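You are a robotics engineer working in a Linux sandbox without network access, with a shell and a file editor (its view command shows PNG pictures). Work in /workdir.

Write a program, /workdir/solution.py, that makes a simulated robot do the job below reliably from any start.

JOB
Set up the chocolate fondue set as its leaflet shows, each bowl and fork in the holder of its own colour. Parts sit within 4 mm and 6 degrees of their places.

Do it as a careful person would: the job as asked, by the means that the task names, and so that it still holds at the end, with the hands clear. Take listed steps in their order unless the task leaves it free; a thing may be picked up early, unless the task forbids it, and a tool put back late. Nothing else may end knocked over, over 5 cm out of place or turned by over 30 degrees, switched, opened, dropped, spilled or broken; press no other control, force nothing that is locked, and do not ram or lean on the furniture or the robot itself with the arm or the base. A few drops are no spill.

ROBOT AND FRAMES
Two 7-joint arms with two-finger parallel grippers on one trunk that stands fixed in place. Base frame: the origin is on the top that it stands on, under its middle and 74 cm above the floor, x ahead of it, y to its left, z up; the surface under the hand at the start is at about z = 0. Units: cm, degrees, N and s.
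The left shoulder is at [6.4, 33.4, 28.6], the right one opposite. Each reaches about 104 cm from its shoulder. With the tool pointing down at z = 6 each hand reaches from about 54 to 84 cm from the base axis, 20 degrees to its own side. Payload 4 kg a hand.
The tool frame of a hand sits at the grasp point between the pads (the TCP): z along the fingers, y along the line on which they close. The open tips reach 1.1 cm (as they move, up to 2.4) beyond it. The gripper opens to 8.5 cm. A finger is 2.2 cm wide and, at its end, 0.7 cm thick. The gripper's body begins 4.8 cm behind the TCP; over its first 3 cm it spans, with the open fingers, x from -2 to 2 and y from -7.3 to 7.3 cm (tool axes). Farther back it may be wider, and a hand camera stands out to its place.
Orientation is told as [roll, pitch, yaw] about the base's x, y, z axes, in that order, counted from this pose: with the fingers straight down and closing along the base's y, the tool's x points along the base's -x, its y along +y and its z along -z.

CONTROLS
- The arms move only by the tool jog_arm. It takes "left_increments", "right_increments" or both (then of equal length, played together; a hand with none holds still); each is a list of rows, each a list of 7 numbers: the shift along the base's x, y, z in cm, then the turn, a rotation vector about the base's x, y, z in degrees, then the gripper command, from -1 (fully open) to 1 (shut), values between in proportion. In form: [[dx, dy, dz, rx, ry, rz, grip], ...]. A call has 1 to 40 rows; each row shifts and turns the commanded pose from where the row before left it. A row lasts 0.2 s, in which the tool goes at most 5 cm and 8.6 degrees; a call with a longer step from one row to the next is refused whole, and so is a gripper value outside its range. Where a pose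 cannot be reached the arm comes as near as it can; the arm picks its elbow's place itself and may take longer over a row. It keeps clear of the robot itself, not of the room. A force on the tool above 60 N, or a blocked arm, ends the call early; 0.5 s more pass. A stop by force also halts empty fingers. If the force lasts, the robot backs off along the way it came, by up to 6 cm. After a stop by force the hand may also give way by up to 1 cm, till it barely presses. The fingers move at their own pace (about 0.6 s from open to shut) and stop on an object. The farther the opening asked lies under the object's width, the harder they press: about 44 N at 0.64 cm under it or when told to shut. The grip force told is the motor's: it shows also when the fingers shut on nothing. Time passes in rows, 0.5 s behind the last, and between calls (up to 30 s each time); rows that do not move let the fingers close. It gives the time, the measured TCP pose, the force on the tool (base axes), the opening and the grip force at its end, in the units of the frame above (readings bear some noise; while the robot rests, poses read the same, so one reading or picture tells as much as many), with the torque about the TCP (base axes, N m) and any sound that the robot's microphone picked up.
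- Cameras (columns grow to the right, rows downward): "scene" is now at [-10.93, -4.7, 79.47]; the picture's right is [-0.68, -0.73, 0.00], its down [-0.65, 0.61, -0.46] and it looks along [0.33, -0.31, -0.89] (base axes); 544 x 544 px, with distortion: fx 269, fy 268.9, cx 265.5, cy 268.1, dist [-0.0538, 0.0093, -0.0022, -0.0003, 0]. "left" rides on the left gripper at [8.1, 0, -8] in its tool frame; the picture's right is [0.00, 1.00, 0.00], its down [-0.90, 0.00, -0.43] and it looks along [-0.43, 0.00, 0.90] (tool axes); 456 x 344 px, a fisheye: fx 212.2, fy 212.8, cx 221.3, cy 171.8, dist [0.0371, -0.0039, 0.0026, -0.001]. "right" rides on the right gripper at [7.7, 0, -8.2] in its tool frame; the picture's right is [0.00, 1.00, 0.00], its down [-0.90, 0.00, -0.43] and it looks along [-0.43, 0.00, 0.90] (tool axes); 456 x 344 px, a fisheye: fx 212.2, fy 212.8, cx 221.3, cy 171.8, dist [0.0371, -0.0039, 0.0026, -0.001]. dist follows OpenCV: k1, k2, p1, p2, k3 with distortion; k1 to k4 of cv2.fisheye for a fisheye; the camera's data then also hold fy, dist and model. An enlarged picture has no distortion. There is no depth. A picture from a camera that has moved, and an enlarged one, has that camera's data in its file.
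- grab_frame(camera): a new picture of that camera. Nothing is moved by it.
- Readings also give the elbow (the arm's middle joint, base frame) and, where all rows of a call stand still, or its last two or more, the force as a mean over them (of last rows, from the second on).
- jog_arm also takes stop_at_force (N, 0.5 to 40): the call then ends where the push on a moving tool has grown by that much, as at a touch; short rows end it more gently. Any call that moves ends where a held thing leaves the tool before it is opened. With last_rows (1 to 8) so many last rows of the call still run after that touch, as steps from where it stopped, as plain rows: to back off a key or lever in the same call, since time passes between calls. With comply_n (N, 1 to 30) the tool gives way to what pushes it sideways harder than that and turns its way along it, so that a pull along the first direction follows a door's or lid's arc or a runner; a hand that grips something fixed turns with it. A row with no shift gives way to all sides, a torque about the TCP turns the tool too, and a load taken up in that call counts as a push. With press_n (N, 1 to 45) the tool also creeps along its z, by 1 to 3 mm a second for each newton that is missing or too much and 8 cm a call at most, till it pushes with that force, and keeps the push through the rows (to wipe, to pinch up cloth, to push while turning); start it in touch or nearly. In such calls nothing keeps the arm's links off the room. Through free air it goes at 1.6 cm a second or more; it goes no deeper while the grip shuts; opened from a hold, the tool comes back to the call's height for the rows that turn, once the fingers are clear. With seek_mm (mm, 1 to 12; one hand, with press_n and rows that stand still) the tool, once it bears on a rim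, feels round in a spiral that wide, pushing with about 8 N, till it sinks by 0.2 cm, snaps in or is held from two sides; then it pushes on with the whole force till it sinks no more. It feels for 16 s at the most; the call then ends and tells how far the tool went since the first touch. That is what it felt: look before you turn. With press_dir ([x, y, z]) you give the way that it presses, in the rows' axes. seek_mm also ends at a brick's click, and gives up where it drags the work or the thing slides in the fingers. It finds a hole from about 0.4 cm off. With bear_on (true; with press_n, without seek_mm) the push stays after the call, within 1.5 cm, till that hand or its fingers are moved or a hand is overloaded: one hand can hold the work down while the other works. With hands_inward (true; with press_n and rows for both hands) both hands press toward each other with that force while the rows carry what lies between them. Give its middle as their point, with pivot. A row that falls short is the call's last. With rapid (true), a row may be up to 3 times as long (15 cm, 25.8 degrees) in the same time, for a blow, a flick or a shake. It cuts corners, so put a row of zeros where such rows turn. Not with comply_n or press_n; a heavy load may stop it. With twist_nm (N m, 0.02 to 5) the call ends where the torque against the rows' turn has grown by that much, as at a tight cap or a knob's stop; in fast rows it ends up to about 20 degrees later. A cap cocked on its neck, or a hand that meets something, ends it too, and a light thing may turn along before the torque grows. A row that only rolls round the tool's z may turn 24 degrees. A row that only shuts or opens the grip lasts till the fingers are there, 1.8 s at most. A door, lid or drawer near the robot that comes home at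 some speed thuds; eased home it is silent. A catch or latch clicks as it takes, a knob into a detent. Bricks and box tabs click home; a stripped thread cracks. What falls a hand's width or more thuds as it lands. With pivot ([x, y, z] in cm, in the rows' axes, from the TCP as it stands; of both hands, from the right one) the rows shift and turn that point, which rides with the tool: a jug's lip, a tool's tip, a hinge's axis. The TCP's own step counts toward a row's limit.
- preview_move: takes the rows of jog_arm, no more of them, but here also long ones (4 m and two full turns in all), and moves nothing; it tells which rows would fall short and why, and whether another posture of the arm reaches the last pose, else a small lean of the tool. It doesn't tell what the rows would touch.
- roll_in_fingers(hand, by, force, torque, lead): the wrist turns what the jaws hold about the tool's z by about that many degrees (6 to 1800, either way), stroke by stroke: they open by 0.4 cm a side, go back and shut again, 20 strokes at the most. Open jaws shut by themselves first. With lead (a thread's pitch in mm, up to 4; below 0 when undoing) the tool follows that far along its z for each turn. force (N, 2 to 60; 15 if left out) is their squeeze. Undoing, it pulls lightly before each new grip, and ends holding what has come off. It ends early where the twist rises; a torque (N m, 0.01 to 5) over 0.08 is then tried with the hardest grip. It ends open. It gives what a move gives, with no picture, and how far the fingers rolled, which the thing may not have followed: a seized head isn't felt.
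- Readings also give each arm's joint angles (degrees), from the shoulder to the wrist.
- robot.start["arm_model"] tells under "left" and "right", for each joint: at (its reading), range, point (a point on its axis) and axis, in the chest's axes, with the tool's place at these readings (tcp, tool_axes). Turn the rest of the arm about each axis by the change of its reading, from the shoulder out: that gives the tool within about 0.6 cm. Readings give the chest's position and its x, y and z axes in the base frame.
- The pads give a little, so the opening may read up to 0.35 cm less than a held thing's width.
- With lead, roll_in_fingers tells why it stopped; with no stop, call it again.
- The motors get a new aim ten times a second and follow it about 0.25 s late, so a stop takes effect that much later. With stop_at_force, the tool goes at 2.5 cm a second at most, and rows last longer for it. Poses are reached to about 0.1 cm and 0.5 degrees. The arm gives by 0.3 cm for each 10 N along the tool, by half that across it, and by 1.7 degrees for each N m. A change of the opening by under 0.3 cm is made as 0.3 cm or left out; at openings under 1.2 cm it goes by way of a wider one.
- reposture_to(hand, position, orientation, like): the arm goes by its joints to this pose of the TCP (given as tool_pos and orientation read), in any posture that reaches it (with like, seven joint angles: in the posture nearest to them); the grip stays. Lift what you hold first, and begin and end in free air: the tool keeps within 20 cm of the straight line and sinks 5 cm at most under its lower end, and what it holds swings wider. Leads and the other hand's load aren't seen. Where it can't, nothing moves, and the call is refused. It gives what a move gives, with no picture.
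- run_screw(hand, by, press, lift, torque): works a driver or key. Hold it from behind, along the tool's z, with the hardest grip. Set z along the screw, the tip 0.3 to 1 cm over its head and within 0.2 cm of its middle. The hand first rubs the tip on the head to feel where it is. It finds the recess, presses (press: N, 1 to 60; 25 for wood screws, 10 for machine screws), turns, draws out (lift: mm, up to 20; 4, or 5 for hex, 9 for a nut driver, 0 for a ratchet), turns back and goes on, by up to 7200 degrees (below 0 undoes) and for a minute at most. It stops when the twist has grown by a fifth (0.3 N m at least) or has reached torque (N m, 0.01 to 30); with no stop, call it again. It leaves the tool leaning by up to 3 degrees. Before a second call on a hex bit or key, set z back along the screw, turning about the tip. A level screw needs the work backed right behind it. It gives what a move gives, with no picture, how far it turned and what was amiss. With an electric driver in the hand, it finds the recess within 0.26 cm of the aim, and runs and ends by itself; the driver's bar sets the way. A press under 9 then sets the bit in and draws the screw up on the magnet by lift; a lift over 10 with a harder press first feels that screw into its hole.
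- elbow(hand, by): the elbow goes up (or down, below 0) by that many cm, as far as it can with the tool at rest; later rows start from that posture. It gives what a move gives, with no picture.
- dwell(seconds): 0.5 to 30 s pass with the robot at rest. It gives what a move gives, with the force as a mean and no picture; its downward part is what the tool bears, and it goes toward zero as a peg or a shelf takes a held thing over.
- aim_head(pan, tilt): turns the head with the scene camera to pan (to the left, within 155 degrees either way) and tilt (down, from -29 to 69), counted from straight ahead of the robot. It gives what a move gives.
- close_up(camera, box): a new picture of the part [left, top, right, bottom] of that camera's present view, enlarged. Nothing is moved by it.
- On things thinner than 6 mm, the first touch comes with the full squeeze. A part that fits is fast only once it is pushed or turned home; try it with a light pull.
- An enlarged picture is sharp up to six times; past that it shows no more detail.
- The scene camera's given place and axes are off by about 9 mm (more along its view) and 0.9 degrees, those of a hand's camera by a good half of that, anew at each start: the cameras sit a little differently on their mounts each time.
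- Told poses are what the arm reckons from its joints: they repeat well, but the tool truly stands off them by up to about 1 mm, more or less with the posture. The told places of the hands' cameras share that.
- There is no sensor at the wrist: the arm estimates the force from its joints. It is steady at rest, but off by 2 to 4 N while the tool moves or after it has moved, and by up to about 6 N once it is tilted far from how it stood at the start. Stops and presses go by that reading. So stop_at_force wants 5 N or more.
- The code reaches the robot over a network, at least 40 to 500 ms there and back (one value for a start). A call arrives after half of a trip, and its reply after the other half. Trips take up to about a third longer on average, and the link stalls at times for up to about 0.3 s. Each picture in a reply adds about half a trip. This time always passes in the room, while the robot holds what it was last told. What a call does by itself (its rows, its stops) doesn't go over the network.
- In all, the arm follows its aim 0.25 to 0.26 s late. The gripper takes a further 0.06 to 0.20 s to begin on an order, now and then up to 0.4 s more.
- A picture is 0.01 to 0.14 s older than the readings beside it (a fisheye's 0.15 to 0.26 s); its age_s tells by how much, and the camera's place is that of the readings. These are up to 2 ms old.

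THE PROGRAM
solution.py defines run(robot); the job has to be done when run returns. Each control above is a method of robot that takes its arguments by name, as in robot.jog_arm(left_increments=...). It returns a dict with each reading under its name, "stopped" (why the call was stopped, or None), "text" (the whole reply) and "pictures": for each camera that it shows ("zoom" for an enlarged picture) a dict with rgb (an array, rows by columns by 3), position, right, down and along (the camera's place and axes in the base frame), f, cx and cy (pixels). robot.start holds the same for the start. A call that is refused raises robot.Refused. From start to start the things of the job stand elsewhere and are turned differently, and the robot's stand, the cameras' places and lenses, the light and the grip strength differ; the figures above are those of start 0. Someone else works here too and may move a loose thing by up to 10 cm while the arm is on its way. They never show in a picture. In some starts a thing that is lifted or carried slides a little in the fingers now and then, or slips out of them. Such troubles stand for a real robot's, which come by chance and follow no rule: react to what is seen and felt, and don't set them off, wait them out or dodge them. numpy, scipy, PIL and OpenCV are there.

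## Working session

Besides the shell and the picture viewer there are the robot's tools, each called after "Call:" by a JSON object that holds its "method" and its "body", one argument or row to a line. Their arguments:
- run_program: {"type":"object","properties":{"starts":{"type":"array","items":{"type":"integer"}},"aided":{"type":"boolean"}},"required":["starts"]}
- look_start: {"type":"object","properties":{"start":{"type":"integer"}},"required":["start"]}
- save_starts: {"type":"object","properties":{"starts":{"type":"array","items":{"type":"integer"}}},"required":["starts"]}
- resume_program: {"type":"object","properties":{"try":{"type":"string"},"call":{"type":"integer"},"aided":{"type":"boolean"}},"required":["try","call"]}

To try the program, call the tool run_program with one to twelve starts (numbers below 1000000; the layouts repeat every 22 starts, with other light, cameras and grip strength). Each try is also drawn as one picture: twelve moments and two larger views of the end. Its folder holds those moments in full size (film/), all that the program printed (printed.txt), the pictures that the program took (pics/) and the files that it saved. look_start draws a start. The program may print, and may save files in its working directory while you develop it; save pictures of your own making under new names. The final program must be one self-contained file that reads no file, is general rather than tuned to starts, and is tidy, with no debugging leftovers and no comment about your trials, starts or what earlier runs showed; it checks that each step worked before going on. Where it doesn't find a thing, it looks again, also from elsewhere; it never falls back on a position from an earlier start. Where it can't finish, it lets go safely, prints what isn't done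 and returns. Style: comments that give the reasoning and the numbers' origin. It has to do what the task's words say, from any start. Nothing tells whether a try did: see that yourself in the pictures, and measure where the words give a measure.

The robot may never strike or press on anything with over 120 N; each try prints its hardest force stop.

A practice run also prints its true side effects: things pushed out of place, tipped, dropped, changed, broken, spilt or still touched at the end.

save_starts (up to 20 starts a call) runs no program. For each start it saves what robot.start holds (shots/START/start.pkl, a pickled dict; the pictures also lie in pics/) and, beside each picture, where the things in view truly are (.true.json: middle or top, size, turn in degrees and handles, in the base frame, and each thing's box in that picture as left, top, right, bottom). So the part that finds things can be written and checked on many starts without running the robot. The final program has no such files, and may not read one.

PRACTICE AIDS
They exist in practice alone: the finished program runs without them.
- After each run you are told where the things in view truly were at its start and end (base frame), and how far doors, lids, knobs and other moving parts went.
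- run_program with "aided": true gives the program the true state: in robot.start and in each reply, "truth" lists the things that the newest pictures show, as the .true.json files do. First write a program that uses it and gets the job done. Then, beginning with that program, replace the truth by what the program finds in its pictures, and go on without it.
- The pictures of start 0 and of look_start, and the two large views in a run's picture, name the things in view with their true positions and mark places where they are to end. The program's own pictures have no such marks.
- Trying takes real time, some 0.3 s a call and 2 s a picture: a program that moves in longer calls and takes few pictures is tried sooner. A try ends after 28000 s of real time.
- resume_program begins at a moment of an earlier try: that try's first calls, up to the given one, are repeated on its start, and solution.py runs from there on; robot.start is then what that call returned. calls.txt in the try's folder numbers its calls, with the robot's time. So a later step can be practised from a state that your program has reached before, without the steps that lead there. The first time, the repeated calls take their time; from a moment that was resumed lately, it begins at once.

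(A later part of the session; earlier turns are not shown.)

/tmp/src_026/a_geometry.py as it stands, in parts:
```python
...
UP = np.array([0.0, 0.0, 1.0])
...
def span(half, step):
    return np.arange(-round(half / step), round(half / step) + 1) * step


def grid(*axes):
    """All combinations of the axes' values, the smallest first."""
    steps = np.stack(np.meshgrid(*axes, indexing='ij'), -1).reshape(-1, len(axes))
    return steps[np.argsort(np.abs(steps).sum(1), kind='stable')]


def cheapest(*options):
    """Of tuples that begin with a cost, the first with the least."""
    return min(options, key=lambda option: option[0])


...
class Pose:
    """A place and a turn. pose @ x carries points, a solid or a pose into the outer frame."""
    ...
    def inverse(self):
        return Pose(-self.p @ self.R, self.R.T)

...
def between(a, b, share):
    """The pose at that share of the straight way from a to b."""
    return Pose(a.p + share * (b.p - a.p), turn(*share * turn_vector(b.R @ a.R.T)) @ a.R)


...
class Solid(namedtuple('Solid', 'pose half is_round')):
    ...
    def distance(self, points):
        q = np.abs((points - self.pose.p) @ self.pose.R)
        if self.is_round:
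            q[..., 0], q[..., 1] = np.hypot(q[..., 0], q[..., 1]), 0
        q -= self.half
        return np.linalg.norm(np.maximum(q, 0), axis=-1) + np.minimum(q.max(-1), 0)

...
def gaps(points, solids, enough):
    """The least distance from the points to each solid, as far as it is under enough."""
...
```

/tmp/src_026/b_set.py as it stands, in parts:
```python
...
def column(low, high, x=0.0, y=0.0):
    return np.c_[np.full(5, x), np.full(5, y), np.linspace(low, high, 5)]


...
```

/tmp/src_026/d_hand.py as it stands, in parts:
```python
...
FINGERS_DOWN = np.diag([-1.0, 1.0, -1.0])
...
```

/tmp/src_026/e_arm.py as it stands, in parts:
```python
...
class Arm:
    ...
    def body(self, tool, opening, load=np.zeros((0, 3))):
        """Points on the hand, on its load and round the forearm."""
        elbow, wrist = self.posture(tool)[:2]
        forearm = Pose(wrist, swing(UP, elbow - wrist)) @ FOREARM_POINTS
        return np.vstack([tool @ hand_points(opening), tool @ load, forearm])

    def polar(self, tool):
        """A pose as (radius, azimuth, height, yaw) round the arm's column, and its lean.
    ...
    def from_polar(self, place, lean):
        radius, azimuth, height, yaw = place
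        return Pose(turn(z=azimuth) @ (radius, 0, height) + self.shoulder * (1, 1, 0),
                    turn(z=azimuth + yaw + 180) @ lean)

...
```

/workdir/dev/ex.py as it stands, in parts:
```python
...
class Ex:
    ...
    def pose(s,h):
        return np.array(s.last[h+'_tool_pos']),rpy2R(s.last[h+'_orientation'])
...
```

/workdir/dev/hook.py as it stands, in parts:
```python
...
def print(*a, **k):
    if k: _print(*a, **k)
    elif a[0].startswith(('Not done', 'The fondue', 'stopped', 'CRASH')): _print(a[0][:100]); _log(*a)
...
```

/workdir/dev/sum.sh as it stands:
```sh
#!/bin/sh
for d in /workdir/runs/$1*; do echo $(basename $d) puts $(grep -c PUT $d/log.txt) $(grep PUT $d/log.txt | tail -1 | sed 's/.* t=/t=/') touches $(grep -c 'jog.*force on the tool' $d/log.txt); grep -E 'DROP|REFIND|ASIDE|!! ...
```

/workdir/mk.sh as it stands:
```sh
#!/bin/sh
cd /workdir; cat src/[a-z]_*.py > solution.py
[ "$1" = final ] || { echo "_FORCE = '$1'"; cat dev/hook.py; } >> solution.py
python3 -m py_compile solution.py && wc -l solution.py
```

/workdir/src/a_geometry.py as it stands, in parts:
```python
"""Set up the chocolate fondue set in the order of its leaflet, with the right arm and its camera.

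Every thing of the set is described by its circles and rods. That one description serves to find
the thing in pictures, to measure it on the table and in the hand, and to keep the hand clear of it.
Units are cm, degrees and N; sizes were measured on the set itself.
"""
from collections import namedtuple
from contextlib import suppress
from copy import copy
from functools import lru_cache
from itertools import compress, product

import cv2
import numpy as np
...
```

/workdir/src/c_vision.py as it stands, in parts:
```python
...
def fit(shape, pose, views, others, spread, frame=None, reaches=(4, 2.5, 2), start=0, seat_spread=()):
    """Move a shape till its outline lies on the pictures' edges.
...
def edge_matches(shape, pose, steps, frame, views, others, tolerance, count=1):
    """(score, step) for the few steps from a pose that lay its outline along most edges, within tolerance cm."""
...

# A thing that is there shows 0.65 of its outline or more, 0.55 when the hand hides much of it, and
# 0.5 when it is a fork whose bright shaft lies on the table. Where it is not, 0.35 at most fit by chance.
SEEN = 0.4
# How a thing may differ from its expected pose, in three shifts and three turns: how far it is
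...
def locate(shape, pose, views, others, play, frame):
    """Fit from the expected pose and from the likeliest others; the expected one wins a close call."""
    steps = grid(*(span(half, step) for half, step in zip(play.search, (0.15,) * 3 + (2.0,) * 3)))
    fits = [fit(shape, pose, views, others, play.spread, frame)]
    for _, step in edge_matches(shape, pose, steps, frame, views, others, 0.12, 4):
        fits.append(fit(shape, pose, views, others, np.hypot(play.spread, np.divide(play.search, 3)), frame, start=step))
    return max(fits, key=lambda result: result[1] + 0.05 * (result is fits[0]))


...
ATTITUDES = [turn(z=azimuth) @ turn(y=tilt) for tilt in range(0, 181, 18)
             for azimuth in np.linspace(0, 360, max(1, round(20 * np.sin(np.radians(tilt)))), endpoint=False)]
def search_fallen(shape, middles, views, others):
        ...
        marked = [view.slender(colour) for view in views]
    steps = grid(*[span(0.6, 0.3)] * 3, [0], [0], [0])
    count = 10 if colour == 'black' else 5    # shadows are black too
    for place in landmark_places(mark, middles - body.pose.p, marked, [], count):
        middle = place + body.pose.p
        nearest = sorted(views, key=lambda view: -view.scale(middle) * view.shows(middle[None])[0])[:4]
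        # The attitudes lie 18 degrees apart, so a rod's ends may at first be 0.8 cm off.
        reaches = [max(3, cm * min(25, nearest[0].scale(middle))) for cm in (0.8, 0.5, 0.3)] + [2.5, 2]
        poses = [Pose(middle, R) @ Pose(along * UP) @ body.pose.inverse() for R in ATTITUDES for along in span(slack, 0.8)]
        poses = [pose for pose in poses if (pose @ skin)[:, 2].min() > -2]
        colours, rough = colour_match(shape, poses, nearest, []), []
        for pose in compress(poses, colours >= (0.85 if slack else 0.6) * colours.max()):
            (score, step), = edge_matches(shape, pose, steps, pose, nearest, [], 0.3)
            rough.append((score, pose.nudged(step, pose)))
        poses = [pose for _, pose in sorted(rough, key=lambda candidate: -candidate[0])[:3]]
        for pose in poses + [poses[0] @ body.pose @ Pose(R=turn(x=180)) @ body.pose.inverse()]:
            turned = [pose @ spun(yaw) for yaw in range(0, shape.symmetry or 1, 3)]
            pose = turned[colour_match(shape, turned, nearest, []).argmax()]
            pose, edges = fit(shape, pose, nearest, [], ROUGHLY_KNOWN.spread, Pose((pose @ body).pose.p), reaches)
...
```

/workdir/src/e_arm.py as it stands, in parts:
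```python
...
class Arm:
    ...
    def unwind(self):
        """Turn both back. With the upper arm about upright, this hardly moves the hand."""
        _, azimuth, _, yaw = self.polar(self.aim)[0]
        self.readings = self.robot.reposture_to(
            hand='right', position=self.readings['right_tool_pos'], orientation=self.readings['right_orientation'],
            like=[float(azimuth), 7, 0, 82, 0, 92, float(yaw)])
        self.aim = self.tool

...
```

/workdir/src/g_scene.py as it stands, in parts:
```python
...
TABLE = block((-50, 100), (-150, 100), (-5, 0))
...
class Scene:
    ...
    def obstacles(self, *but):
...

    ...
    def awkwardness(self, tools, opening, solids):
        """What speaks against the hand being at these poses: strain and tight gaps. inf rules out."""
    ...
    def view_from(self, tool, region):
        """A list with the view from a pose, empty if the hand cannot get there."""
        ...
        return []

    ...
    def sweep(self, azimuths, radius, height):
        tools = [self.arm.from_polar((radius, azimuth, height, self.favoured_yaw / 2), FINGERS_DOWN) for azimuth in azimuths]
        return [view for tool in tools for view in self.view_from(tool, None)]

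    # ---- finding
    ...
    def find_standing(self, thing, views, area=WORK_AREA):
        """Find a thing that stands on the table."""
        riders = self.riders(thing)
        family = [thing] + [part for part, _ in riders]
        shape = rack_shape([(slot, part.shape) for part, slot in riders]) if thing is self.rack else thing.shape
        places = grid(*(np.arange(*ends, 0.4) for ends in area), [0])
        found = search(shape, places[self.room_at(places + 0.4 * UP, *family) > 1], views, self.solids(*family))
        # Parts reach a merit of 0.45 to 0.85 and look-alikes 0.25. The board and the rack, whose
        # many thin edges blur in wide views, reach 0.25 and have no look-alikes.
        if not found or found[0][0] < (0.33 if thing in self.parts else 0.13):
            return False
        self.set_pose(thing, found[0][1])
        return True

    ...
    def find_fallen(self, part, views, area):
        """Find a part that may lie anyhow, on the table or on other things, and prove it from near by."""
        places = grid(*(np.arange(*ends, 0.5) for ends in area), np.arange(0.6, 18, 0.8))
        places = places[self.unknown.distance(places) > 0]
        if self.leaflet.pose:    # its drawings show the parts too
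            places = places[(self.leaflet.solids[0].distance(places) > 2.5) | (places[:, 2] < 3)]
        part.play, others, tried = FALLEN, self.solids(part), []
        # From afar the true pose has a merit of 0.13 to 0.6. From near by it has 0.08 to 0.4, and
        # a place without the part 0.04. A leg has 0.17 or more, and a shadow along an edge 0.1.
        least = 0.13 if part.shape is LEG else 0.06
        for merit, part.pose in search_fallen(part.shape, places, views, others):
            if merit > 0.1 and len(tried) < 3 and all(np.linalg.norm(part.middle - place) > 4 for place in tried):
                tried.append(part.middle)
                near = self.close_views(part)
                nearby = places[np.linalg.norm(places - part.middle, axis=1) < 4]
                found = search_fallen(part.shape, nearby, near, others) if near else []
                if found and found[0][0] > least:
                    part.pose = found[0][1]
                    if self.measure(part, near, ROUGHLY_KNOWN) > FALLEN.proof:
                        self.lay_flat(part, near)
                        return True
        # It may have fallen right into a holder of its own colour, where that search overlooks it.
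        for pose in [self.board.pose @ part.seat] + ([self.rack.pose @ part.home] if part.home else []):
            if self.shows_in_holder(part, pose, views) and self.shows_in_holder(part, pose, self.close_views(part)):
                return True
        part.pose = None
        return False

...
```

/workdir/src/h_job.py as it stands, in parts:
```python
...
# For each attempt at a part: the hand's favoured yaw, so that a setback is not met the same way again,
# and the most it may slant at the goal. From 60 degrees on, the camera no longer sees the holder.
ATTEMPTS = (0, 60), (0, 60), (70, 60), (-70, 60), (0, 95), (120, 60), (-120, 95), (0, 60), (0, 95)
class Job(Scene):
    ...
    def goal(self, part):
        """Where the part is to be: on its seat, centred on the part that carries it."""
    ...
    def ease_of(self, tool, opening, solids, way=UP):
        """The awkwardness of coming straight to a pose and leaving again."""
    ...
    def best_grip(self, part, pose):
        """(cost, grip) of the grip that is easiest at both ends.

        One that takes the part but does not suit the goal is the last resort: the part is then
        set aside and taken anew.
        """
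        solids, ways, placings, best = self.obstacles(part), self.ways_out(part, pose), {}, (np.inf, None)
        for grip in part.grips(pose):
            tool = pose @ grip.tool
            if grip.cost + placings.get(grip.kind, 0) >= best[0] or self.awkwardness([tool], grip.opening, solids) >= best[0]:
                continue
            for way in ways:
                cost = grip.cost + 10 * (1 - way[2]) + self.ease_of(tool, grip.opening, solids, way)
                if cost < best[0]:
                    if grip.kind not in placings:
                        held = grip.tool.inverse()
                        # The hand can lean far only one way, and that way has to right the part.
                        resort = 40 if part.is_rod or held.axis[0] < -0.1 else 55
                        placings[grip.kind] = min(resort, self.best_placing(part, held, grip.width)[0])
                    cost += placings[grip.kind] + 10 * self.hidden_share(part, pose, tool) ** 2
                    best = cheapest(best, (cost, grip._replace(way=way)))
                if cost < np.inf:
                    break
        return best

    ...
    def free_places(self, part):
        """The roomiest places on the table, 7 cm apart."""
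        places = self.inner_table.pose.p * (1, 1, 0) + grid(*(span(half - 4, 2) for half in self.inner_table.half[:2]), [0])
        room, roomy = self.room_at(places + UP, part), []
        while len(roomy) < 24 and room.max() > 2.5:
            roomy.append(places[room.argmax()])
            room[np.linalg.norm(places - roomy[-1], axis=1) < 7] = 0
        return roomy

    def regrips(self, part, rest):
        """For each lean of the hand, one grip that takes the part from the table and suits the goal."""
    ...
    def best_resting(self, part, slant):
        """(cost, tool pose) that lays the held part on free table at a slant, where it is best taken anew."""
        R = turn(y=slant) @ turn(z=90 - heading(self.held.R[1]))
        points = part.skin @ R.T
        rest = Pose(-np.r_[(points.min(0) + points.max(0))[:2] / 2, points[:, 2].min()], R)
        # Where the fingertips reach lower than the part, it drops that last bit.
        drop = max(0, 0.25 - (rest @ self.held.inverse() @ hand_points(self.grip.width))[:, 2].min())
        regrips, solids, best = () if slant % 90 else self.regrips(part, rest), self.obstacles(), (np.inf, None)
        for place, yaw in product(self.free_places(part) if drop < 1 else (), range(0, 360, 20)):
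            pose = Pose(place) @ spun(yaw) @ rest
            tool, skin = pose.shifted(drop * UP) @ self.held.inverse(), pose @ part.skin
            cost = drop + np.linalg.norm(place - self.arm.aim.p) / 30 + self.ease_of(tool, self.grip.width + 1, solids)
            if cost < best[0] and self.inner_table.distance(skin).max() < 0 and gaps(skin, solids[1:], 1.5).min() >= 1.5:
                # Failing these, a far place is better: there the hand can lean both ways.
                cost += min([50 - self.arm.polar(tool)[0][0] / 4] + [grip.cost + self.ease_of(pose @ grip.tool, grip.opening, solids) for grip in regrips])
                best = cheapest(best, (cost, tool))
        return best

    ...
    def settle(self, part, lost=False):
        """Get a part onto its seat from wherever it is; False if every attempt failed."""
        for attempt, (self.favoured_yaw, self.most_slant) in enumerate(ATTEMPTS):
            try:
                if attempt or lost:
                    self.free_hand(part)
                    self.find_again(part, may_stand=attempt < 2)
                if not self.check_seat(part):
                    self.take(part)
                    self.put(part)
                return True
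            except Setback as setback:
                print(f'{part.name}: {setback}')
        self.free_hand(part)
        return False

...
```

```bash
cd /workdir && python3 - <<'E'
import sys; sys.path.insert(0,'dev'); from ed import *
cut(A,'"""Set up the chocolate','from collections','''"""Set up the chocolate fondue set in the order of its leaflet, with the right arm and its camera.

The leaflet: burner cup, tea light, three legs, pot ring with its dots up, four bowls, pot with its
handle to the board's front edge, lid, four forks.

Every thing of the set is described by its circles and rods. That one description serves to find
the thing in pictures, to measure it on the table and in the hand, and to keep the hand clear of it.
Each part is measured before it is taken, in the fingers over its holder, and after it is let go.
A step that fails its check raises a Setback; the part is then looked for and taken anew.

Units are cm, degrees and N. Sizes are those of the set and of the gripper.
"""
''')
cut(C,'# A thing that is there shows','SEEN = 0.4','''# Glare and like colours can wipe out half of a thing's outline, and a third of it can fall on
# foreign edges by chance. The share that counts as seen lies between.
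''')
sub(C,'''    for _, step in edge_matches(shape, pose, steps, frame, views, others, 0.12, 4):
        fits.append(fit(shape, pose, views, others, np.hypot(play.spread, np.divide(play.search, 3)), frame, start=step))
''','''    wider = np.hypot(play.spread, np.divide(play.search, 3))
    for _, step in edge_matches(shape, pose, steps, frame, views, others, 0.12, 4):
        fits.append(fit(shape, pose, views, others, wider, frame, start=step))
''')
sub(C,'''        poses = [Pose(middle, R) @ Pose(along * UP) @ body.pose.inverse() for R in ATTITUDES for along in span(slack, 0.8)]
''','''        poses = [Pose(middle, R) @ Pose(along * UP) @ body.pose.inverse()
                 for R, along in product(ATTITUDES, span(slack, 0.8))]
''')
sub(G,'''        tools = [self.arm.from_polar((radius, azimuth, height, self.favoured_yaw / 2), FINGERS_DOWN) for azimuth in azimuths]
        return [view for tool in tools for view in self.view_from(tool, None)]
''','''        """Wide views from an arc round the column."""
        places = [(radius, azimuth, height, self.favoured_yaw / 2) for azimuth in azimuths]
        return [view for place in places for view in self.view_from(self.arm.from_polar(place, FINGERS_DOWN), None)]
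''')
cut(G,'        # Parts reach a merit','        if not found or','''        # The merit is the seen share of the outline times that of the colour, both 0.6 or more for
        # a part. The board and the rack need less: their thin edges blur, and nothing looks like them.
''')
cut(G,'        # From afar the true pose','        least =','''        # The merit multiplies three shares, one of which falls to a third in near views. A leg has
        # to do twice as well there, since the shadow along any edge looks like it.
''')
sub(J,'''            tool = pose @ grip.tool
            if grip.cost + placings.get(grip.kind, 0) >= best[0] or self.awkwardness([tool], grip.opening, solids) >= best[0]:
                continue
''','''            tool, least = pose @ grip.tool, grip.cost + placings.get(grip.kind, 0)
            if least >= best[0] or self.awkwardness([tool], grip.opening, solids) >= best[0]:
                continue
''')
sub(J,'''        places = self.inner_table.pose.p * (1, 1, 0) + grid(*(span(half - 4, 2) for half in self.inner_table.half[:2]), [0])
''','''        table = self.inner_table
        places = table.pose.p * (1, 1, 0) + grid(*(span(half - 4, 2) for half in table.half[:2]), [0])
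''')
sub(J,'''            if cost < best[0] and self.inner_table.distance(skin).max() < 0 and gaps(skin, solids[1:], 1.5).min() >= 1.5:
                # Failing these, a far place is better: there the hand can lean both ways.
                cost += min([50 - self.arm.polar(tool)[0][0] / 4] + [grip.cost + self.ease_of(pose @ grip.tool, grip.opening, solids) for grip in regrips])
                best = cheapest(best, (cost, tool))
''','''            if cost < best[0] and self.inner_table.distance(skin).max() < 0 and gaps(skin, things, 1.5).min() >= 1.5:
                takings = [grip.cost + self.ease_of(pose @ grip.tool, grip.opening, solids) for grip in regrips]
                # Failing these, a far place is better: there the hand can lean both ways.
                cost += min(takings + [50 - self.arm.polar(tool)[0][0] / 4])
                best = cheapest(best, (cost, tool))
''')
sub(J,'''        regrips, solids, best = () if slant % 90 else self.regrips(part, rest), self.obstacles(), (np.inf, None)
''','''        regrips = () if slant % 90 else self.regrips(part, rest)    # from a slant it will tip
        solids, best = self.obstacles(), (np.inf, None)
        things = [solid for solid in solids if solid is not TABLE]
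''')
sub(J,'''# and the most it may slant at the goal. From 60 degrees on, the camera no longer sees the holder.''','''# and the most it may slant at the goal. From 60 degrees on, the camera no longer sees a fork's tube.''')
sub(J,'''            except Setback as setback:
                print(f'{part.name}: {setback}')''','''            except (Setback, self.arm.robot.Refused) as setback:
                print(f'{part.name}: {setback}')''')
sub(E,'''        self.readings = self.robot.reposture_to(
            hand='right', position=self.readings['right_tool_pos'], orientation=self.readings['right_orientation'],
            like=[float(azimuth), 7, 0, 82, 0, 92, float(yaw)])
''','''        with suppress(self.robot.Refused):    # the arm then goes on as it is
            self.readings = self.robot.reposture_to(
                hand='right', position=self.readings['right_tool_pos'], orientation=self.readings['right_orientation'],
                like=[float(azimuth), 7, 0, 82, 0, 92, float(yaw)])    # the plain posture on the high arc
''')
E
./mk.sh final && awk 'length>120{print FILENAME":"FNR": "length}' src/*.py; ./mk.sh ''; rm -rf /tmp/src_028; cp -r src /tmp/src_028
```

```text
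1717 solution.py
1866 solution.py
```

Call:
{"method": "run_program", "body": {
  "starts": [34,35,36,37,38,39,40,41,44,45,46,47],
  "aided": true
}}

```text
start 34: the program ran to its end; ended at 691 s after 392 calls; force stops 0; side effects: none; picture: runs/028_start34/film.png
truly, at the start (base frame, cm): fondue board middle [25.0, -41.5, 3.8], turned 90.0 degrees; burner cup middle [41.8, -50.3, 1.1], turned -45.0 degrees; tea light middle [21.2, -59.7, 0.8], turned 91.0 degrees; stand leg middle [19.4, -22.0, 4.6], turned 90.0 degrees; stand leg middle [19.4, -17.0, 4.6], turned 90.0 degrees; stand leg middle [19.4, -12.0, 4.6], turned 90.0 degrees; pot ring middle [22.6, -70.6, 0.9], turned 87.0 degrees; fondue pot middle [6.8, -60.9, 3.3], turned -177.0 degrees; fondue pot lid middle [39.0, -75.3, 1.8], turned 140.0 degrees; green dip bowl middle [42.0, -33.0, 1.6], turned 37.0 degrees; green fondue fork middle [14.6, -19.3, 8.5], turned 90.0 degrees; yellow dip bowl middle [38.1, -4.5, 1.6], turned -63.0 degrees; yellow fondue fork middle [14.6, -14.7, 8.5], turned 90.0 degrees; red dip bowl middle [39.0, -18.9, 1.6], turned 55.0 degrees; red fondue fork middle [14.6, -10.1, 8.5], turned 90.0 degrees; blue dip bowl middle [4.2, -16.0, 1.6], turned 67.0 degrees
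truly, at the end (base frame, cm): fondue board middle [25.0, -41.5, 3.8], turned 90.0 degrees; burner cup middle [25.1, -41.5, 2.7], turned -85.0 degrees; stand leg middle [27.6, -37.0, 5.4], turned 70.0 degrees; stand leg middle [19.8, -41.5, 5.4], turned 61.0 degrees; stand leg middle [27.6, -46.0, 5.4], turned 40.0 degrees; pot ring middle [25.0, -41.4, 8.8], turned 90.0 degrees; fondue pot middle [27.6, -41.5, 12.4], turned 87.0 degrees; fondue pot lid middle [25.2, -41.3, 16.9], turned 165.0 degrees; green dip bowl middle [32.6, -31.9, 3.2], turned 41.0 degrees; green fondue fork middle [26.6, -30.1, 9.4], turned 37.0 degrees; yellow dip bowl middle [17.6, -32.0, 3.2], turned 8.0 degrees; yellow fondue fork middle [23.4, -30.5, 9.4], turned 40.0 degrees; red dip bowl middle [32.6, -51.0, 3.2], turned -1.0 degrees; red fondue fork middle [27.0, -52.4, 9.4], turned -11.0 degrees; blue dip bowl middle [17.6, -51.0, 3.2], turned -159.0 degrees; blue fondue fork middle [22.9, -52.9, 9.4], turned -33.0 degrees
The fondue set is set up.

start 35: the program ran to its end; ended at 756 s after 410 calls; force stops 0; side effects: none; picture: runs/028_start35/film.png
truly, at the start (base frame, cm): fondue board middle [25.5, -40.8, 3.8], turned 93.0 degrees; burner cup middle [7.5, -52.3, 1.1], turned 149.0 degrees; tea light middle [41.7, -56.4, 0.8], turned -130.0 degrees; stand leg middle [19.6, -21.0, 4.6], turned 90.0 degrees; stand leg middle [19.6, -16.0, 4.6], turned 90.0 degrees; stand leg middle [19.6, -11.0, 4.6], turned 90.0 degrees; pot ring middle [22.7, -71.2, 0.9], turned 90.0 degrees; fondue pot middle [8.6, -66.0, 3.3], turned -17.0 degrees; fondue pot lid middle [37.3, -69.0, 1.8], turned -91.0 degrees; green dip bowl middle [42.2, -39.6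, 1.6], turned 78.0 degrees; green fondue fork middle [14.9, -18.3, 8.5], turned 90.0 degrees; yellow dip bowl middle [41.8, -30.8, 1.6], turned 6.0 degrees; yellow fondue fork middle [14.9, -13.7, 8.5], turned 90.0 degrees; red dip bowl middle [35.8, -7.9, 1.6], turned 54.0 degrees; red fondue fork middle [14.9, -9.1, 8.5], turned 90.0 degrees; blue dip bowl middle [6.9, -17.5, 1.6], turned -163.0 degrees
truly, at the end (base frame, cm): fondue board middle [25.6, -40.8, 3.8], turned 93.0 degrees; burner cup middle [25.6, -40.7, 2.7], turned -126.0 degrees; tea light middle [25.6, -40.8, 3.8], turned -120.0 degrees; stand leg middle [27.8, -36.1, 5.4], turned 73.0 degrees; stand leg middle [20.4, -41.0, 5.4], turned 63.0 degrees; stand leg middle [28.4, -45.1, 5.4], turned 74.0 degrees; pot ring middle [25.6, -40.8, 8.8], turned 94.0 degrees; fondue pot middle [28.1, -40.7, 12.4], turned 94.0 degrees; fondue pot lid middle [25.8, -40.8, 16.9], turned -57.0 degrees; green dip bowl middle [32.6, -30.8, 3.2], turned 97.0 degrees; green fondue fork middle [27.0, -29.7, 9.4], turned 44.0 degrees; yellow dip bowl middle [17.5, -31.6, 3.2], turned 28.0 degrees; yellow fondue fork middle [22.7, -29.5, 9.4], turned 44.0 degrees; red dip bowl middle [33.7, -49.8, 3.2], turned 91.0 degrees; red fondue fork middle [28.1, -51.5, 9.4], turned -10.0 degrees; blue dip bowl middle [18.6, -50.8, 3.2], turned -30.0 degrees
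The fondue set is set up.

start 36: the program ran to its end; ended at 734 s after 430 calls; force stops 0; side effects: none; picture: runs/028_start36/film.png
truly, at the start (base frame, cm): fondue board middle [23.5, -46.3, 3.8], turned 90.0 degrees; burner cup middle [5.8, -45.5, 1.1], turned -90.0 degrees; tea light middle [41.2, -52.2, 0.8], turned -155.0 degrees; stand leg middle [21.4, -24.9, 4.6], turned 71.0 degrees; stand leg middle [23.1, -20.2, 4.6], turned 71.0 degrees; stand leg middle [24.7, -15.5, 4.6], turned 71.0 degrees; pot ring middle [28.6, -69.4, 0.9], turned 90.0 degrees; fondue pot middle [8.2, -71.0, 3.3], turned 5.0 degrees; fondue pot lid middle [34.7, -85.0, 1.8], turned -10.0 degrees; green dip bowl middle [37.0, -27.9, 1.6], turned 172.0 degrees; green fondue fork middle [17.8, -20.8, 8.5], turned 71.0 degrees; yellow dip bowl middle [43.7, -44.8, 1.6], turned 79.0 degrees; yellow fondue fork middle [19.4, -16.5, 8.5], turned 71.0 degrees; red dip bowl middle [-2.5, -19.3, 1.6], turned -82.0 degrees; red fondue fork middle [20.9, -12.1, 8.5], turned 71.0 degrees; blue dip bowl middle [37.0, -15.7, 1.6], turned 38.0 degrees
truly, at the end (base frame, cm): fondue board middle [23.5, -46.3, 3.8], turned 90.0 degrees; burner cup middle [23.6, -46.3, 2.7], turned -3.0 degrees; tea light middle [23.7, -46.3, 3.8], turned -139.0 degrees; stand leg middle [26.2, -41.8, 5.4], turned 60.0 degrees; stand leg middle [18.3, -46.3, 5.4], turned 30.0 degrees; stand leg middle [26.2, -50.8, 5.4], turned 31.0 degrees; pot ring middle [23.6, -46.3, 8.8], turned 91.0 degrees; fondue pot middle [26.0, -46.2, 12.4], turned 90.0 degrees; fondue pot lid middle [23.5, -46.1, 16.9], turned 9.0 degrees; green dip bowl middle [31.1, -36.7, 3.2], turned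 165.0 degrees; green fondue fork middle [25.5, -35.4, 9.4], turned 20.0 degrees; yellow dip bowl middle [16.1, -36.8, 3.2], turned 123.0 degrees; yellow fondue fork middle [21.6, -35.5, 9.4], turned 10.0 degrees; red dip bowl middle [31.2, -55.8, 3.2], turned 127.0 degrees; red fondue fork middle [25.5, -57.9, 9.3], turned -1.0 degrees; blue dip bowl middle [16.1, -55.9, 3.2], turned -22.0 degrees
The fondue set is set up.

start 37: the program ran to its end; ended at 728 s after 417 calls; force stops 0; side effects: none; picture: runs/028_start37/film.png
truly, at the start (base frame, cm): fondue board middle [29.8, -42.1, 3.8], turned 171.0 degrees; burner cup middle [27.7, -59.7, 1.1], turned 96.0 degrees; tea light middle [40.7, -61.2, 0.8], turned -136.0 degrees; stand leg middle [14.0, -21.0, 4.6], turned 96.0 degrees; stand leg middle [13.5, -16.1, 4.6], turned 96.0 degrees; stand leg middle [13.0, -11.1, 4.6], turned 96.0 degrees; pot ring middle [22.7, -71.2, 0.9], turned 90.0 degrees; fondue pot middle [7.9, -66.6, 3.3], turned 0.0 degrees; fondue pot lid middle [38.2, -73.0, 1.8], turned -67.0 degrees; green dip bowl middle [39.6, -8.1, 1.6], turned -17.0 degrees; green fondue fork middle [9.0, -18.8, 8.5], turned 96.0 degrees; yellow dip bowl middle [29.6, -7.6, 1.6], turned 115.0 degrees; yellow fondue fork middle [8.5, -14.3, 8.5], turned 96.0 degrees; red dip bowl middle [41.3, -23.8, 1.6], turned 106.0 degrees; red fondue fork middle [8.1, -9.7, 8.5], turned 96.0 degrees; blue dip bowl middle [21.5, -3.2, 1.6], turned 89.0 degrees
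truly, at the end (base frame, cm): fondue board middle [29.8, -42.1, 3.8], turned 171.0 degrees; burner cup middle [29.7, -42.0, 2.7], turned 168.0 degrees; tea light middle [29.7, -42.1, 3.8], turned -112.0 degrees; stand leg middle [25.7, -38.8, 5.4], turned 61.0 degrees; stand leg middle [28.9, -47.2, 5.4], turned 51.0 degrees; stand leg middle [34.6, -40.2, 5.4], turned 51.0 degrees; pot ring middle [29.7, -42.0, 8.8], turned 171.0 degrees; fondue pot middle [30.1, -39.7, 12.4], turned 172.0 degrees; fondue pot lid middle [29.6, -42.0, 16.9], turned -40.0 degrees; green dip bowl middle [21.5, -33.2, 3.2], turned 18.0 degrees; green fondue fork middle [19.0, -38.1, 9.4], turned -3.0 degrees; yellow dip bowl middle [19.2, -48.1, 3.2], turned 3.0 degrees; yellow fondue fork middle [18.0, -42.1, 9.4], turned -29.0 degrees; red dip bowl middle [40.3, -36.1, 3.2], turned 145.0 degrees; red fondue fork middle [41.3, -41.7, 9.4], turned -41.0 degrees; blue dip bowl middle [38.0, -50.9, 3.2], turned 61.0 degrees
The fondue set is set up.

start 38: the program ran to its end; ended at 674 s after 385 calls; force stops 0; side effects: none; picture: runs/028_start38/film.png
truly, at the start (base frame, cm): fondue board middle [25.3, -40.1, 3.8], turned 89.0 degrees; burner cup middle [3.9, -42.1, 1.1], turned -79.0 degrees; tea light middle [41.6, -47.8, 0.8], turned 160.0 degrees; stand leg middle [18.6, -19.4, 4.6], turned 81.0 degrees; stand leg middle [19.4, -14.5, 4.6], turned 81.0 degrees; stand leg middle [20.2, -9.6, 4.6], turned 81.0 degrees; pot ring middle [23.5, -71.1, 0.9], turned 98.0 degrees; fondue pot middle [10.4, -64.0, 3.3], turned 2.0 degrees; fondue pot lid middle [37.7, -70.8, 1.8], turned 91.0 degrees; green dip bowl middle [41.6, -29.3, 1.6],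 turned -170.0 degrees; green fondue fork middle [14.4, -16.0, 8.5], turned 81.0 degrees; yellow dip bowl middle [44.8, -20.3, 1.6], turned 56.0 degrees; yellow fondue fork middle [15.1, -11.5, 8.5], turned 81.0 degrees; red dip bowl middle [28.5, -16.8, 1.6], turned 163.0 degrees; red fondue fork middle [15.9, -6.9, 8.5], turned 81.0 degrees; blue dip bowl middle [36.3, -5.1, 1.6], turned 69.0 degrees
truly, at the end (base frame, cm): fondue board middle [25.3, -40.1, 3.8], turned 89.0 degrees; burner cup middle [25.4, -40.1, 2.7], turned -24.0 degrees; tea light middle [25.4, -40.2, 3.8], turned 149.0 degrees; stand leg middle [27.9, -35.6, 5.4], turned 69.0 degrees; stand leg middle [20.1, -40.0, 5.4], turned 59.0 degrees; stand leg middle [27.9, -44.6, 5.4], turned 40.0 degrees; pot ring middle [25.3, -40.1, 8.8], turned 89.0 degrees; fondue pot middle [27.9, -40.1, 12.4], turned 90.0 degrees; fondue pot lid middle [25.5, -40.0, 16.9], turned 119.0 degrees; green dip bowl middle [33.0, -30.7, 3.2], turned -166.0 degrees; green fondue fork middle [27.5, -29.2, 9.4], turned 28.0 degrees; yellow dip bowl middle [17.9, -30.5, 3.2], turned 70.0 degrees; yellow fondue fork middle [23.4, -28.6, 9.4], turned 24.0 degrees; red dip bowl middle [32.8, -49.7, 3.2], turned 107.0 degrees; red fondue fork middle [26.9, -51.7, 9.3], turned -20.0 degrees; blue dip bowl middle [17.7, -49.6, 3.2], turned 24.0 degrees
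The fondue set is set up.

start 39: the program ran to its end; ended at 815 s after 398 calls; force stops 0; side effects: none; picture: runs/028_start39/film.png
truly, at the start (base frame, cm): fondue board middle [25.0, -51.5, 3.8], turned 90.0 degrees; burner cup middle [7.2, -44.3, 1.1], turned 118.0 degrees; tea light middle [41.4, -63.5, 0.8], turned -113.0 degrees; stand leg middle [19.9, -29.4, 4.6], turned 86.0 degrees; stand leg middle [20.2, -24.4, 4.6], turned 86.0 degrees; stand leg middle [20.5, -19.4, 4.6], turned 86.0 degrees; pot ring middle [23.0, -79.8, 0.9], turned 93.0 degrees; fondue pot middle [9.3, -74.0, 3.3], turned -1.0 degrees; fondue pot lid middle [38.2, -85.7, 1.8], turned 3.0 degrees; green dip bowl middle [39.1, -28.9, 1.6], turned 176.0 degrees; green fondue fork middle [15.4, -26.4, 8.5], turned 86.0 degrees; yellow dip bowl middle [31.4, -32.9, 1.6], turned -102.0 degrees; yellow fondue fork middle [15.6, -21.8, 8.5], turned 86.0 degrees; red dip bowl middle [34.3, -12.6, 1.6], turned 10.0 degrees; red fondue fork middle [15.9, -17.2, 8.5], turned 86.0 degrees; blue dip bowl middle [2.5, -21.6, 1.6], turned 104.0 degrees
truly, at the end (base frame, cm): fondue board middle [25.0, -51.5, 3.8], turned 90.0 degrees; burner cup middle [25.0, -51.6, 2.7], turned 156.0 degrees; tea light middle [24.9, -51.6, 3.8], turned -113.0 degrees; stand leg middle [27.6, -47.0, 5.4], turned 49.0 degrees; stand leg middle [19.8, -51.5, 5.4], turned 29.0 degrees; stand leg middle [27.6, -56.0, 5.4], turned 20.0 degrees; pot ring middle [25.0, -51.6, 8.8], turned 90.0 degrees; fondue pot middle [27.6, -51.6, 12.4], turned 90.0 degrees; fondue pot lid middle [25.0, -51.6, 16.9], turned 18.0 degrees; green dip bowl middle [32.6, -42.0, 3.2], turned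 170.0 degrees; green fondue fork middle [27.2, -40.5, 9.4], turned 60.0 degrees; yellow dip bowl middle [17.5, -41.9, 3.2], turned -117.0 degrees; yellow fondue fork middle [23.4, -40.6, 9.3], turned 20.0 degrees; red dip bowl middle [32.6, -61.0, 3.2], turned 35.0 degrees; red fondue fork middle [26.9, -63.1, 9.3], turned 16.0 degrees; blue dip bowl middle [17.5, -61.0, 3.2], turned 168.0 degrees
The fondue set is set up.

start 40: the program ran to its end; ended at 713 s after 397 calls; force stops 0; side effects: none; picture: runs/028_start40/film.png
truly, at the start (base frame, cm): fondue board middle [25.0, -31.5, 3.8], turned 90.0 degrees; burner cup middle [25.1, -49.6, 1.1], turned 142.0 degrees; tea light middle [40.6, -46.7, 0.8], turned 24.0 degrees; stand leg middle [19.7, -10.3, 4.6], turned 85.0 degrees; stand leg middle [20.1, -5.4, 4.6], turned 85.0 degrees; stand leg middle [20.6, -0.4, 4.6], turned 85.0 degrees; pot ring middle [22.0, -62.3, 0.9], turned 95.0 degrees; fondue pot middle [7.9, -57.6, 3.3], turned 2.0 degrees; fondue pot lid middle [38.1, -60.1, 1.8], turned -138.0 degrees; green dip bowl middle [41.0, -25.3, 1.6], turned -146.0 degrees; green fondue fork middle [15.2, -7.2, 8.5], turned 85.0 degrees; yellow dip bowl middle [29.4, -2.3, 1.6], turned -2.0 degrees; yellow fondue fork middle [15.6, -2.6, 8.5], turned 85.0 degrees; red dip bowl middle [44.2, -10.8, 1.6], turned -143.0 degrees; red fondue fork middle [16.0, 1.9, 8.5], turned 85.0 degrees; blue dip bowl middle [7.3, -21.0, 1.6], turned 56.0 degrees
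truly, at the end (base frame, cm): fondue board middle [25.0, -31.5, 3.8], turned 90.0 degrees; burner cup middle [25.1, -31.5, 2.7], turned -167.0 degrees; tea light middle [25.1, -31.5, 3.8], turned 40.0 degrees; stand leg middle [27.6, -27.0, 5.4], turned 100.0 degrees; stand leg middle [19.7, -31.5, 5.4], turned 88.0 degrees; stand leg middle [27.6, -36.0, 5.4], turned 90.0 degrees; pot ring middle [25.0, -31.5, 8.8], turned -150.0 degrees; fondue pot middle [27.6, -31.5, 12.4], turned 90.0 degrees; fondue pot lid middle [25.1, -31.6, 16.9], turned -90.0 degrees; green dip bowl middle [32.6, -22.0, 3.2], turned -132.0 degrees; green fondue fork middle [26.6, -20.0, 9.3], turned 38.0 degrees; yellow dip bowl middle [17.5, -21.9, 3.2], turned 64.0 degrees; yellow fondue fork middle [23.1, -20.2, 9.4], turned 50.0 degrees; red dip bowl middle [32.6, -41.0, 3.2], turned 171.0 degrees; red fondue fork middle [26.9, -42.3, 9.3], turned -7.0 degrees; blue dip bowl middle [17.5, -41.0, 3.2], turned -76.0 degrees
The fondue set is set up.

start 41: the program ran to its end; ended at 774 s after 405 calls; force stops 0; side effects: none; picture: runs/028_start41/film.png
truly, at the start (base frame, cm): fondue board middle [24.3, -34.6, 3.8], turned 86.0 degrees; burner cup middle [40.3, -42.5, 1.1], turned 0.0 degrees; tea light middle [33.1, -53.9, 0.8], turned 102.0 degrees; stand leg middle [15.7, -9.9, 4.6], turned 84.0 degrees; stand leg middle [16.3, -4.9, 4.6], turned 84.0 degrees; stand leg middle [16.8, 0.1, 4.6], turned 84.0 degrees; pot ring middle [22.0, -62.5, 0.9], turned 94.0 degrees; fondue pot middle [7.5, -58.1, 3.3], turned -175.0 degrees; fondue pot lid middle [37.9, -65.8, 1.8], turned -36.0 degrees; green dip bowl middle [35.1, -9.0, 1.6], turned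 33.0 degrees; green fondue fork middle [11.3, -6.7, 8.5], turned 84.0 degrees; yellow dip bowl middle [28.6, 3.3, 1.6], turned 149.0 degrees; yellow fondue fork middle [11.8, -2.1, 8.5], turned 84.0 degrees; red dip bowl middle [5.2, -23.0, 1.6], turned 117.0 degrees; red fondue fork middle [12.3, 2.5, 8.5], turned 84.0 degrees; blue dip bowl middle [41.7, -18.5, 1.6], turned -154.0 degrees
truly, at the end (base frame, cm): fondue board middle [24.3, -34.6, 3.8], turned 86.0 degrees; burner cup middle [24.4, -34.5, 2.7], turned 5.0 degrees; tea light middle [24.5, -34.5, 3.8], turned 168.0 degrees; stand leg middle [27.2, -30.2, 5.4], turned 85.0 degrees; stand leg middle [19.1, -34.2, 5.4], turned 86.0 degrees; stand leg middle [26.6, -39.2, 5.4], turned 56.0 degrees; pot ring middle [24.3, -34.6, 8.8], turned -154.0 degrees; fondue pot middle [26.7, -34.6, 12.4], turned 87.0 degrees; fondue pot lid middle [24.3, -34.5, 16.9], turned 10.0 degrees; green dip bowl middle [32.5, -25.6, 3.2], turned 5.0 degrees; green fondue fork middle [27.2, -23.9, 9.3], turned 27.0 degrees; yellow dip bowl middle [17.6, -24.5, 3.2], turned -122.0 degrees; yellow fondue fork middle [23.6, -23.6, 9.3], turned 39.0 degrees; red dip bowl middle [31.2, -44.6, 3.2], turned 42.0 degrees; red fondue fork middle [25.6, -45.5, 9.3], turned -35.0 degrees; blue dip bowl middle [16.2, -43.5, 3.2], turned 148.0 degrees
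The fondue set is set up.

start 44: the program ran to its end; ended at 722 s after 418 calls; force stops 0; side effects: none; picture: runs/028_start44/film.png
truly, at the start (base frame, cm): fondue board middle [23.8, -40.6, 3.8], turned 93.0 degrees; burner cup middle [4.6, -45.6, 1.1], turned 67.0 degrees; tea light middle [41.6, -47.3, 0.8], turned 64.0 degrees; stand leg middle [19.3, -21.0, 4.6], turned 90.0 degrees; stand leg middle [19.3, -16.0, 4.6], turned 90.0 degrees; stand leg middle [19.3, -11.0, 4.6], turned 90.0 degrees; pot ring middle [22.8, -72.9, 0.9], turned 89.0 degrees; fondue pot middle [8.5, -65.2, 3.3], turned -16.0 degrees; fondue pot lid middle [37.9, -62.5, 1.8], turned -77.0 degrees; green dip bowl middle [35.2, -7.9, 1.6], turned 144.0 degrees; green fondue fork middle [14.6, -18.3, 8.5], turned 90.0 degrees; yellow dip bowl middle [42.2, -36.5, 1.6], turned -42.0 degrees; yellow fondue fork middle [14.6, -13.7, 8.5], turned 90.0 degrees; red dip bowl middle [39.3, -17.7, 1.6], turned 55.0 degrees; red fondue fork middle [14.5, -9.1, 8.5], turned 90.0 degrees; blue dip bowl middle [1.6, -14.4, 1.6], turned 84.0 degrees
truly, at the end (base frame, cm): fondue board middle [23.8, -40.6, 3.8], turned 93.0 degrees; burner cup middle [23.9, -40.7, 2.7], turned 127.0 degrees; tea light middle [23.9, -40.7, 3.8], turned 62.0 degrees; stand leg middle [26.1, -36.0, 5.4], turned 73.0 degrees; stand leg middle [18.6, -40.9, 5.4], turned 53.0 degrees; stand leg middle [26.6, -45.0, 5.4], turned 73.0 degrees; pot ring middle [23.8, -40.7, 8.8], turned 93.0 degrees; fondue pot middle [26.1, -40.6, 12.4], turned 93.0 degrees; fondue pot lid middle [23.7, -40.7, 16.9], turned -61.0 degrees; green dip bowl middle [30.9, -30.7, 3.2], turned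 -144.0 degrees; green fondue fork middle [25.4, -29.6, 9.4], turned 44.0 degrees; yellow dip bowl middle [15.9, -31.5, 3.2], turned -19.0 degrees; yellow fondue fork middle [21.4, -29.8, 9.4], turned 31.0 degrees; red dip bowl middle [31.8, -49.8, 3.2], turned 4.0 degrees; red fondue fork middle [26.3, -52.2, 9.3], turned 3.0 degrees; blue dip bowl middle [16.9, -50.6, 3.2], turned -146.0 degrees
The fondue set is set up.

start 45: the program ran to its end; ended at 693 s after 392 calls; force stops 0; side effects: none; picture: runs/028_start45/film.png
truly, at the start (base frame, cm): fondue board middle [25.7, -42.1, 3.8], turned 89.0 degrees; burner cup middle [4.6, -44.0, 1.1], turned 25.0 degrees; tea light middle [41.3, -55.8, 0.8], turned -71.0 degrees; stand leg middle [23.4, -16.7, 4.6], turned 81.0 degrees; stand leg middle [24.2, -11.7, 4.6], turned 81.0 degrees; stand leg middle [25.0, -6.8, 4.6], turned 81.0 degrees; pot ring middle [22.5, -71.7, 0.9], turned 84.0 degrees; fondue pot middle [7.1, -65.3, 3.3], turned 0.0 degrees; fondue pot lid middle [38.6, -67.7, 1.8], turned -30.0 degrees; green dip bowl middle [33.6, -6.9, 1.6], turned 4.0 degrees; green fondue fork middle [19.2, -13.2, 8.5], turned 81.0 degrees; yellow dip bowl middle [39.8, -15.1, 1.6], turned -14.0 degrees; yellow fondue fork middle [19.9, -8.7, 8.5], turned 81.0 degrees; red dip bowl middle [8.8, -12.9, 1.6], turned -46.0 degrees; red fondue fork middle [20.6, -4.1, 8.5], turned 81.0 degrees; blue dip bowl middle [43.7, -37.7, 1.6], turned 32.0 degrees
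truly, at the end (base frame, cm): fondue board middle [25.7, -42.1, 3.8], turned 89.0 degrees; tea light middle [25.7, -42.1, 3.8], turned -68.0 degrees; stand leg middle [28.4, -37.6, 5.4], turned 69.0 degrees; stand leg middle [20.5, -42.0, 5.4], turned 59.0 degrees; stand leg middle [28.2, -46.6, 5.4], turned 39.0 degrees; pot ring middle [25.8, -42.1, 8.8], turned 89.0 degrees; fondue pot middle [28.3, -42.1, 12.4], turned 88.0 degrees; fondue pot lid middle [26.0, -42.0, 16.9], turned -2.0 degrees; green dip bowl middle [33.4, -32.8, 3.2], turned -17.0 degrees; green fondue fork middle [28.1, -31.2, 9.4], turned 38.0 degrees; yellow dip bowl middle [18.4, -32.4, 3.2], turned -17.0 degrees; yellow fondue fork middle [24.2, -31.1, 9.4], turned 28.0 degrees; red dip bowl middle [33.0, -51.8, 3.2], turned -145.0 degrees; red fondue fork middle [27.3, -53.4, 9.4], turned -17.0 degrees; blue dip bowl middle [17.9, -51.5, 3.2], turned -20.0 degrees; blue fondue fork middle [23.7, -52.9, 9.3], turned -22.0 degrees
The fondue set is set up.

start 46: the program ran to its end; ended at 766 s after 426 calls; force stops 0; side effects: none; picture: runs/028_start46/film.png
truly, at the start (base frame, cm): fondue board middle [28.6, -51.5, 3.8], turned 90.0 degrees; burner cup middle [33.6, -73.0, 1.1], turned 91.0 degrees; tea light middle [12.9, -62.8, 0.8], turned -6.0 degrees; stand leg middle [19.6, -31.0, 4.6], turned 90.0 degrees; stand leg middle [19.6, -26.0, 4.6], turned 90.0 degrees; stand leg middle [19.6, -21.0, 4.6], turned 90.0 degrees; pot ring middle [22.7, -81.2, 0.9], turned 90.0 degrees; fondue pot middle [8.4, -74.7, 3.3], turned -2.0 degrees; fondue pot lid middle [38.1, -84.6, 1.8], turned 56.0 degrees; green dip bowl middle [40.4, -25.9, 1.6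], turned 114.0 degrees; green fondue fork middle [14.9, -28.3, 8.5], turned 90.0 degrees; yellow dip bowl middle [31.6, -23.2, 1.6], turned -61.0 degrees; yellow fondue fork middle [14.9, -23.7, 8.5], turned 90.0 degrees; red dip bowl middle [7.8, -43.1, 1.6], turned -146.0 degrees; red fondue fork middle [14.9, -19.1, 8.5], turned 90.0 degrees; blue dip bowl middle [27.1, -32.7, 1.6], turned -129.0 degrees
truly, at the end (base frame, cm): fondue board middle [28.6, -51.5, 3.8], turned 90.0 degrees; burner cup middle [28.7, -51.5, 2.7], turned 88.0 degrees; tea light middle [28.7, -51.6, 3.8], turned 91.0 degrees; stand leg middle [31.2, -47.1, 5.4], turned 60.0 degrees; stand leg middle [23.4, -51.5, 5.4], turned 40.0 degrees; stand leg middle [31.2, -56.0, 5.4], turned 60.0 degrees; pot ring middle [28.6, -51.5, 8.8], turned 90.0 degrees; fondue pot middle [31.0, -51.5, 12.4], turned 89.0 degrees; fondue pot lid middle [28.6, -51.4, 16.9], turned 80.0 degrees; green dip bowl middle [36.2, -42.0, 3.2], turned 140.0 degrees; green fondue fork middle [30.4, -40.0, 9.3], turned 39.0 degrees; yellow dip bowl middle [21.3, -42.0, 3.2], turned -53.0 degrees; yellow fondue fork middle [26.4, -40.3, 9.4], turned 20.0 degrees; red dip bowl middle [36.1, -61.0, 3.2], turned -97.0 degrees; red fondue fork middle [30.4, -62.4, 9.4], turned 19.0 degrees; blue dip bowl middle [21.0, -61.0, 3.2], turned 54.0 degrees
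The fondue set is set up.

start 47: the program ran to its end; ended at 644 s after 381 calls; force stops 0; side effects: none; picture: runs/028_start47/film.png
truly, at the start (base frame, cm): fondue board middle [23.4, -51.2, 3.8], turned 89.0 degrees; burner cup middle [5.3, -44.4, 1.1], turned -31.0 degrees; tea light middle [42.2, -62.5, 0.8], turned -157.0 degrees; stand leg middle [19.6, -31.0, 4.6], turned 90.0 degrees; stand leg middle [19.6, -26.0, 4.6], turned 90.0 degrees; stand leg middle [19.6, -21.0, 4.6], turned 90.0 degrees; pot ring middle [23.5, -77.6, 0.9], turned 97.0 degrees; fondue pot middle [8.3, -74.5, 3.3], turned 4.0 degrees; fondue pot lid middle [38.5, -81.5, 1.8], turned -95.0 degrees; green dip bowl middle [40.4, -50.5, 1.6], turned 45.0 degrees; green fondue fork middle [14.9, -28.3, 8.5], turned 90.0 degrees; yellow dip bowl middle [39.7, -18.0, 1.6], turned -61.0 degrees; yellow fondue fork middle [14.9, -23.7, 8.5], turned 90.0 degrees; red dip bowl middle [37.5, -28.7, 1.6], turned -104.0 degrees; red fondue fork middle [14.9, -19.1, 8.5], turned 90.0 degrees; blue dip bowl middle [27.8, -12.6, 1.6], turned -164.0 degrees
truly, at the end (base frame, cm): fondue board middle [23.4, -51.2, 3.8], turned 89.0 degrees; burner cup middle [23.4, -51.2, 2.7], turned 6.0 degrees; tea light middle [23.4, -51.2, 3.8], turned -163.0 degrees; stand leg middle [26.0, -46.8, 5.4], turned 59.0 degrees; stand leg middle [18.2, -51.2, 5.4], turned 29.0 degrees; stand leg middle [25.9, -55.7, 5.4], turned 29.0 degrees; pot ring middle [23.3, -51.2, 8.8], turned 90.0 degrees; fondue pot middle [25.8, -51.2, 12.4], turned 89.0 degrees; fondue pot lid middle [23.4, -51.1, 16.9], turned -87.0 degrees; green dip bowl middle [31.1, -41.8, 3.2],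 turned 83.0 degrees; green fondue fork middle [25.1, -39.9, 9.3], turned 69.0 degrees; yellow dip bowl middle [16.1, -41.6, 3.2], turned -78.0 degrees; yellow fondue fork middle [21.8, -40.3, 9.4], turned 21.0 degrees; red dip bowl middle [30.7, -60.9, 3.2], turned -142.0 degrees; red fondue fork middle [25.1, -62.0, 9.3], turned 9.0 degrees; blue dip bowl middle [15.7, -60.7, 3.2], turned 129.0 degrees
The fondue set is set up.
```

```bash
cd /workdir && dev/sum.sh 028 | cut -c1-200; ls runs/028_start47; grep -l 'truly' -r runs/028_start47 | head
```

```text
028_start34 puts 16 t=674 touches 14
028_start35 puts 16 t=738 touches 15
   [burner cup #26]  !! Setback in take : it is not where it was
028_start36 puts 16 t=718 touches 13
   [blue fork #296]  DROP
   [blue fork #296]  !! Setback in take : stopped in row 7 (right hand): the held thing left the tool; the commanded pose is now the measured one
   [blue fork #296]  REFIND blue fork True #325 [ 15.59 -24.8 0.83] tilt 6.6 [] cpu 6.5
028_start37 puts 16 t=711 touches 12
   [pot #240 []  !! Setback in take : it is not where it was
028_start38 puts 16 t=657 touches 13
028_start39 puts 16 t=794 touches 12
028_start40 puts 16 t=695 touches 13
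028_start41 puts 16 t=755 touches 11
   [tea light #45]  !! Setback in take : it is not where it was
028_start44 puts 16 t=706 touches 13
   [red fork #319]  !! Setback in put : it does not sit right
   [red fork #319]  REFIND red fork True #362 [ 26.2 -51.47 1.62] tilt 5.6 [([26.3, -52.2, 9.3], 6)] cpu 7.8
028_start45 puts 16 t=675 touches 13
028_start46 puts 16 t=749 touches 11
   [green bowl #212]  DROP
   [green bowl #212]  !! Setback in travel : stopped in row 10 (right hand): the held thing left the tool; the commanded pose is now the measured one
   [green bowl #212]  REFIND green bowl True #241 [ 36.12 -40.85 2.09] tilt 11.6 [([36.1, -41.1, 3.7], 12)] cpu 8.5
   [green bowl #212]  SEAT green bowl False [ 1.12 0.51 11.48 0. ]
   [lid #281 []  !! Setback in take : it is not where it was
028_start47 puts 16 t=627 touches 13
calls.txt
cases.pkl
dbg
film
film.png
log.txt
pics
printed.txt
rec.pkl
solution.py
```

```bash
cd /workdir && ./mk.sh final && cp solution.py /tmp/final_029.py
```

```text
1717 solution.py
```

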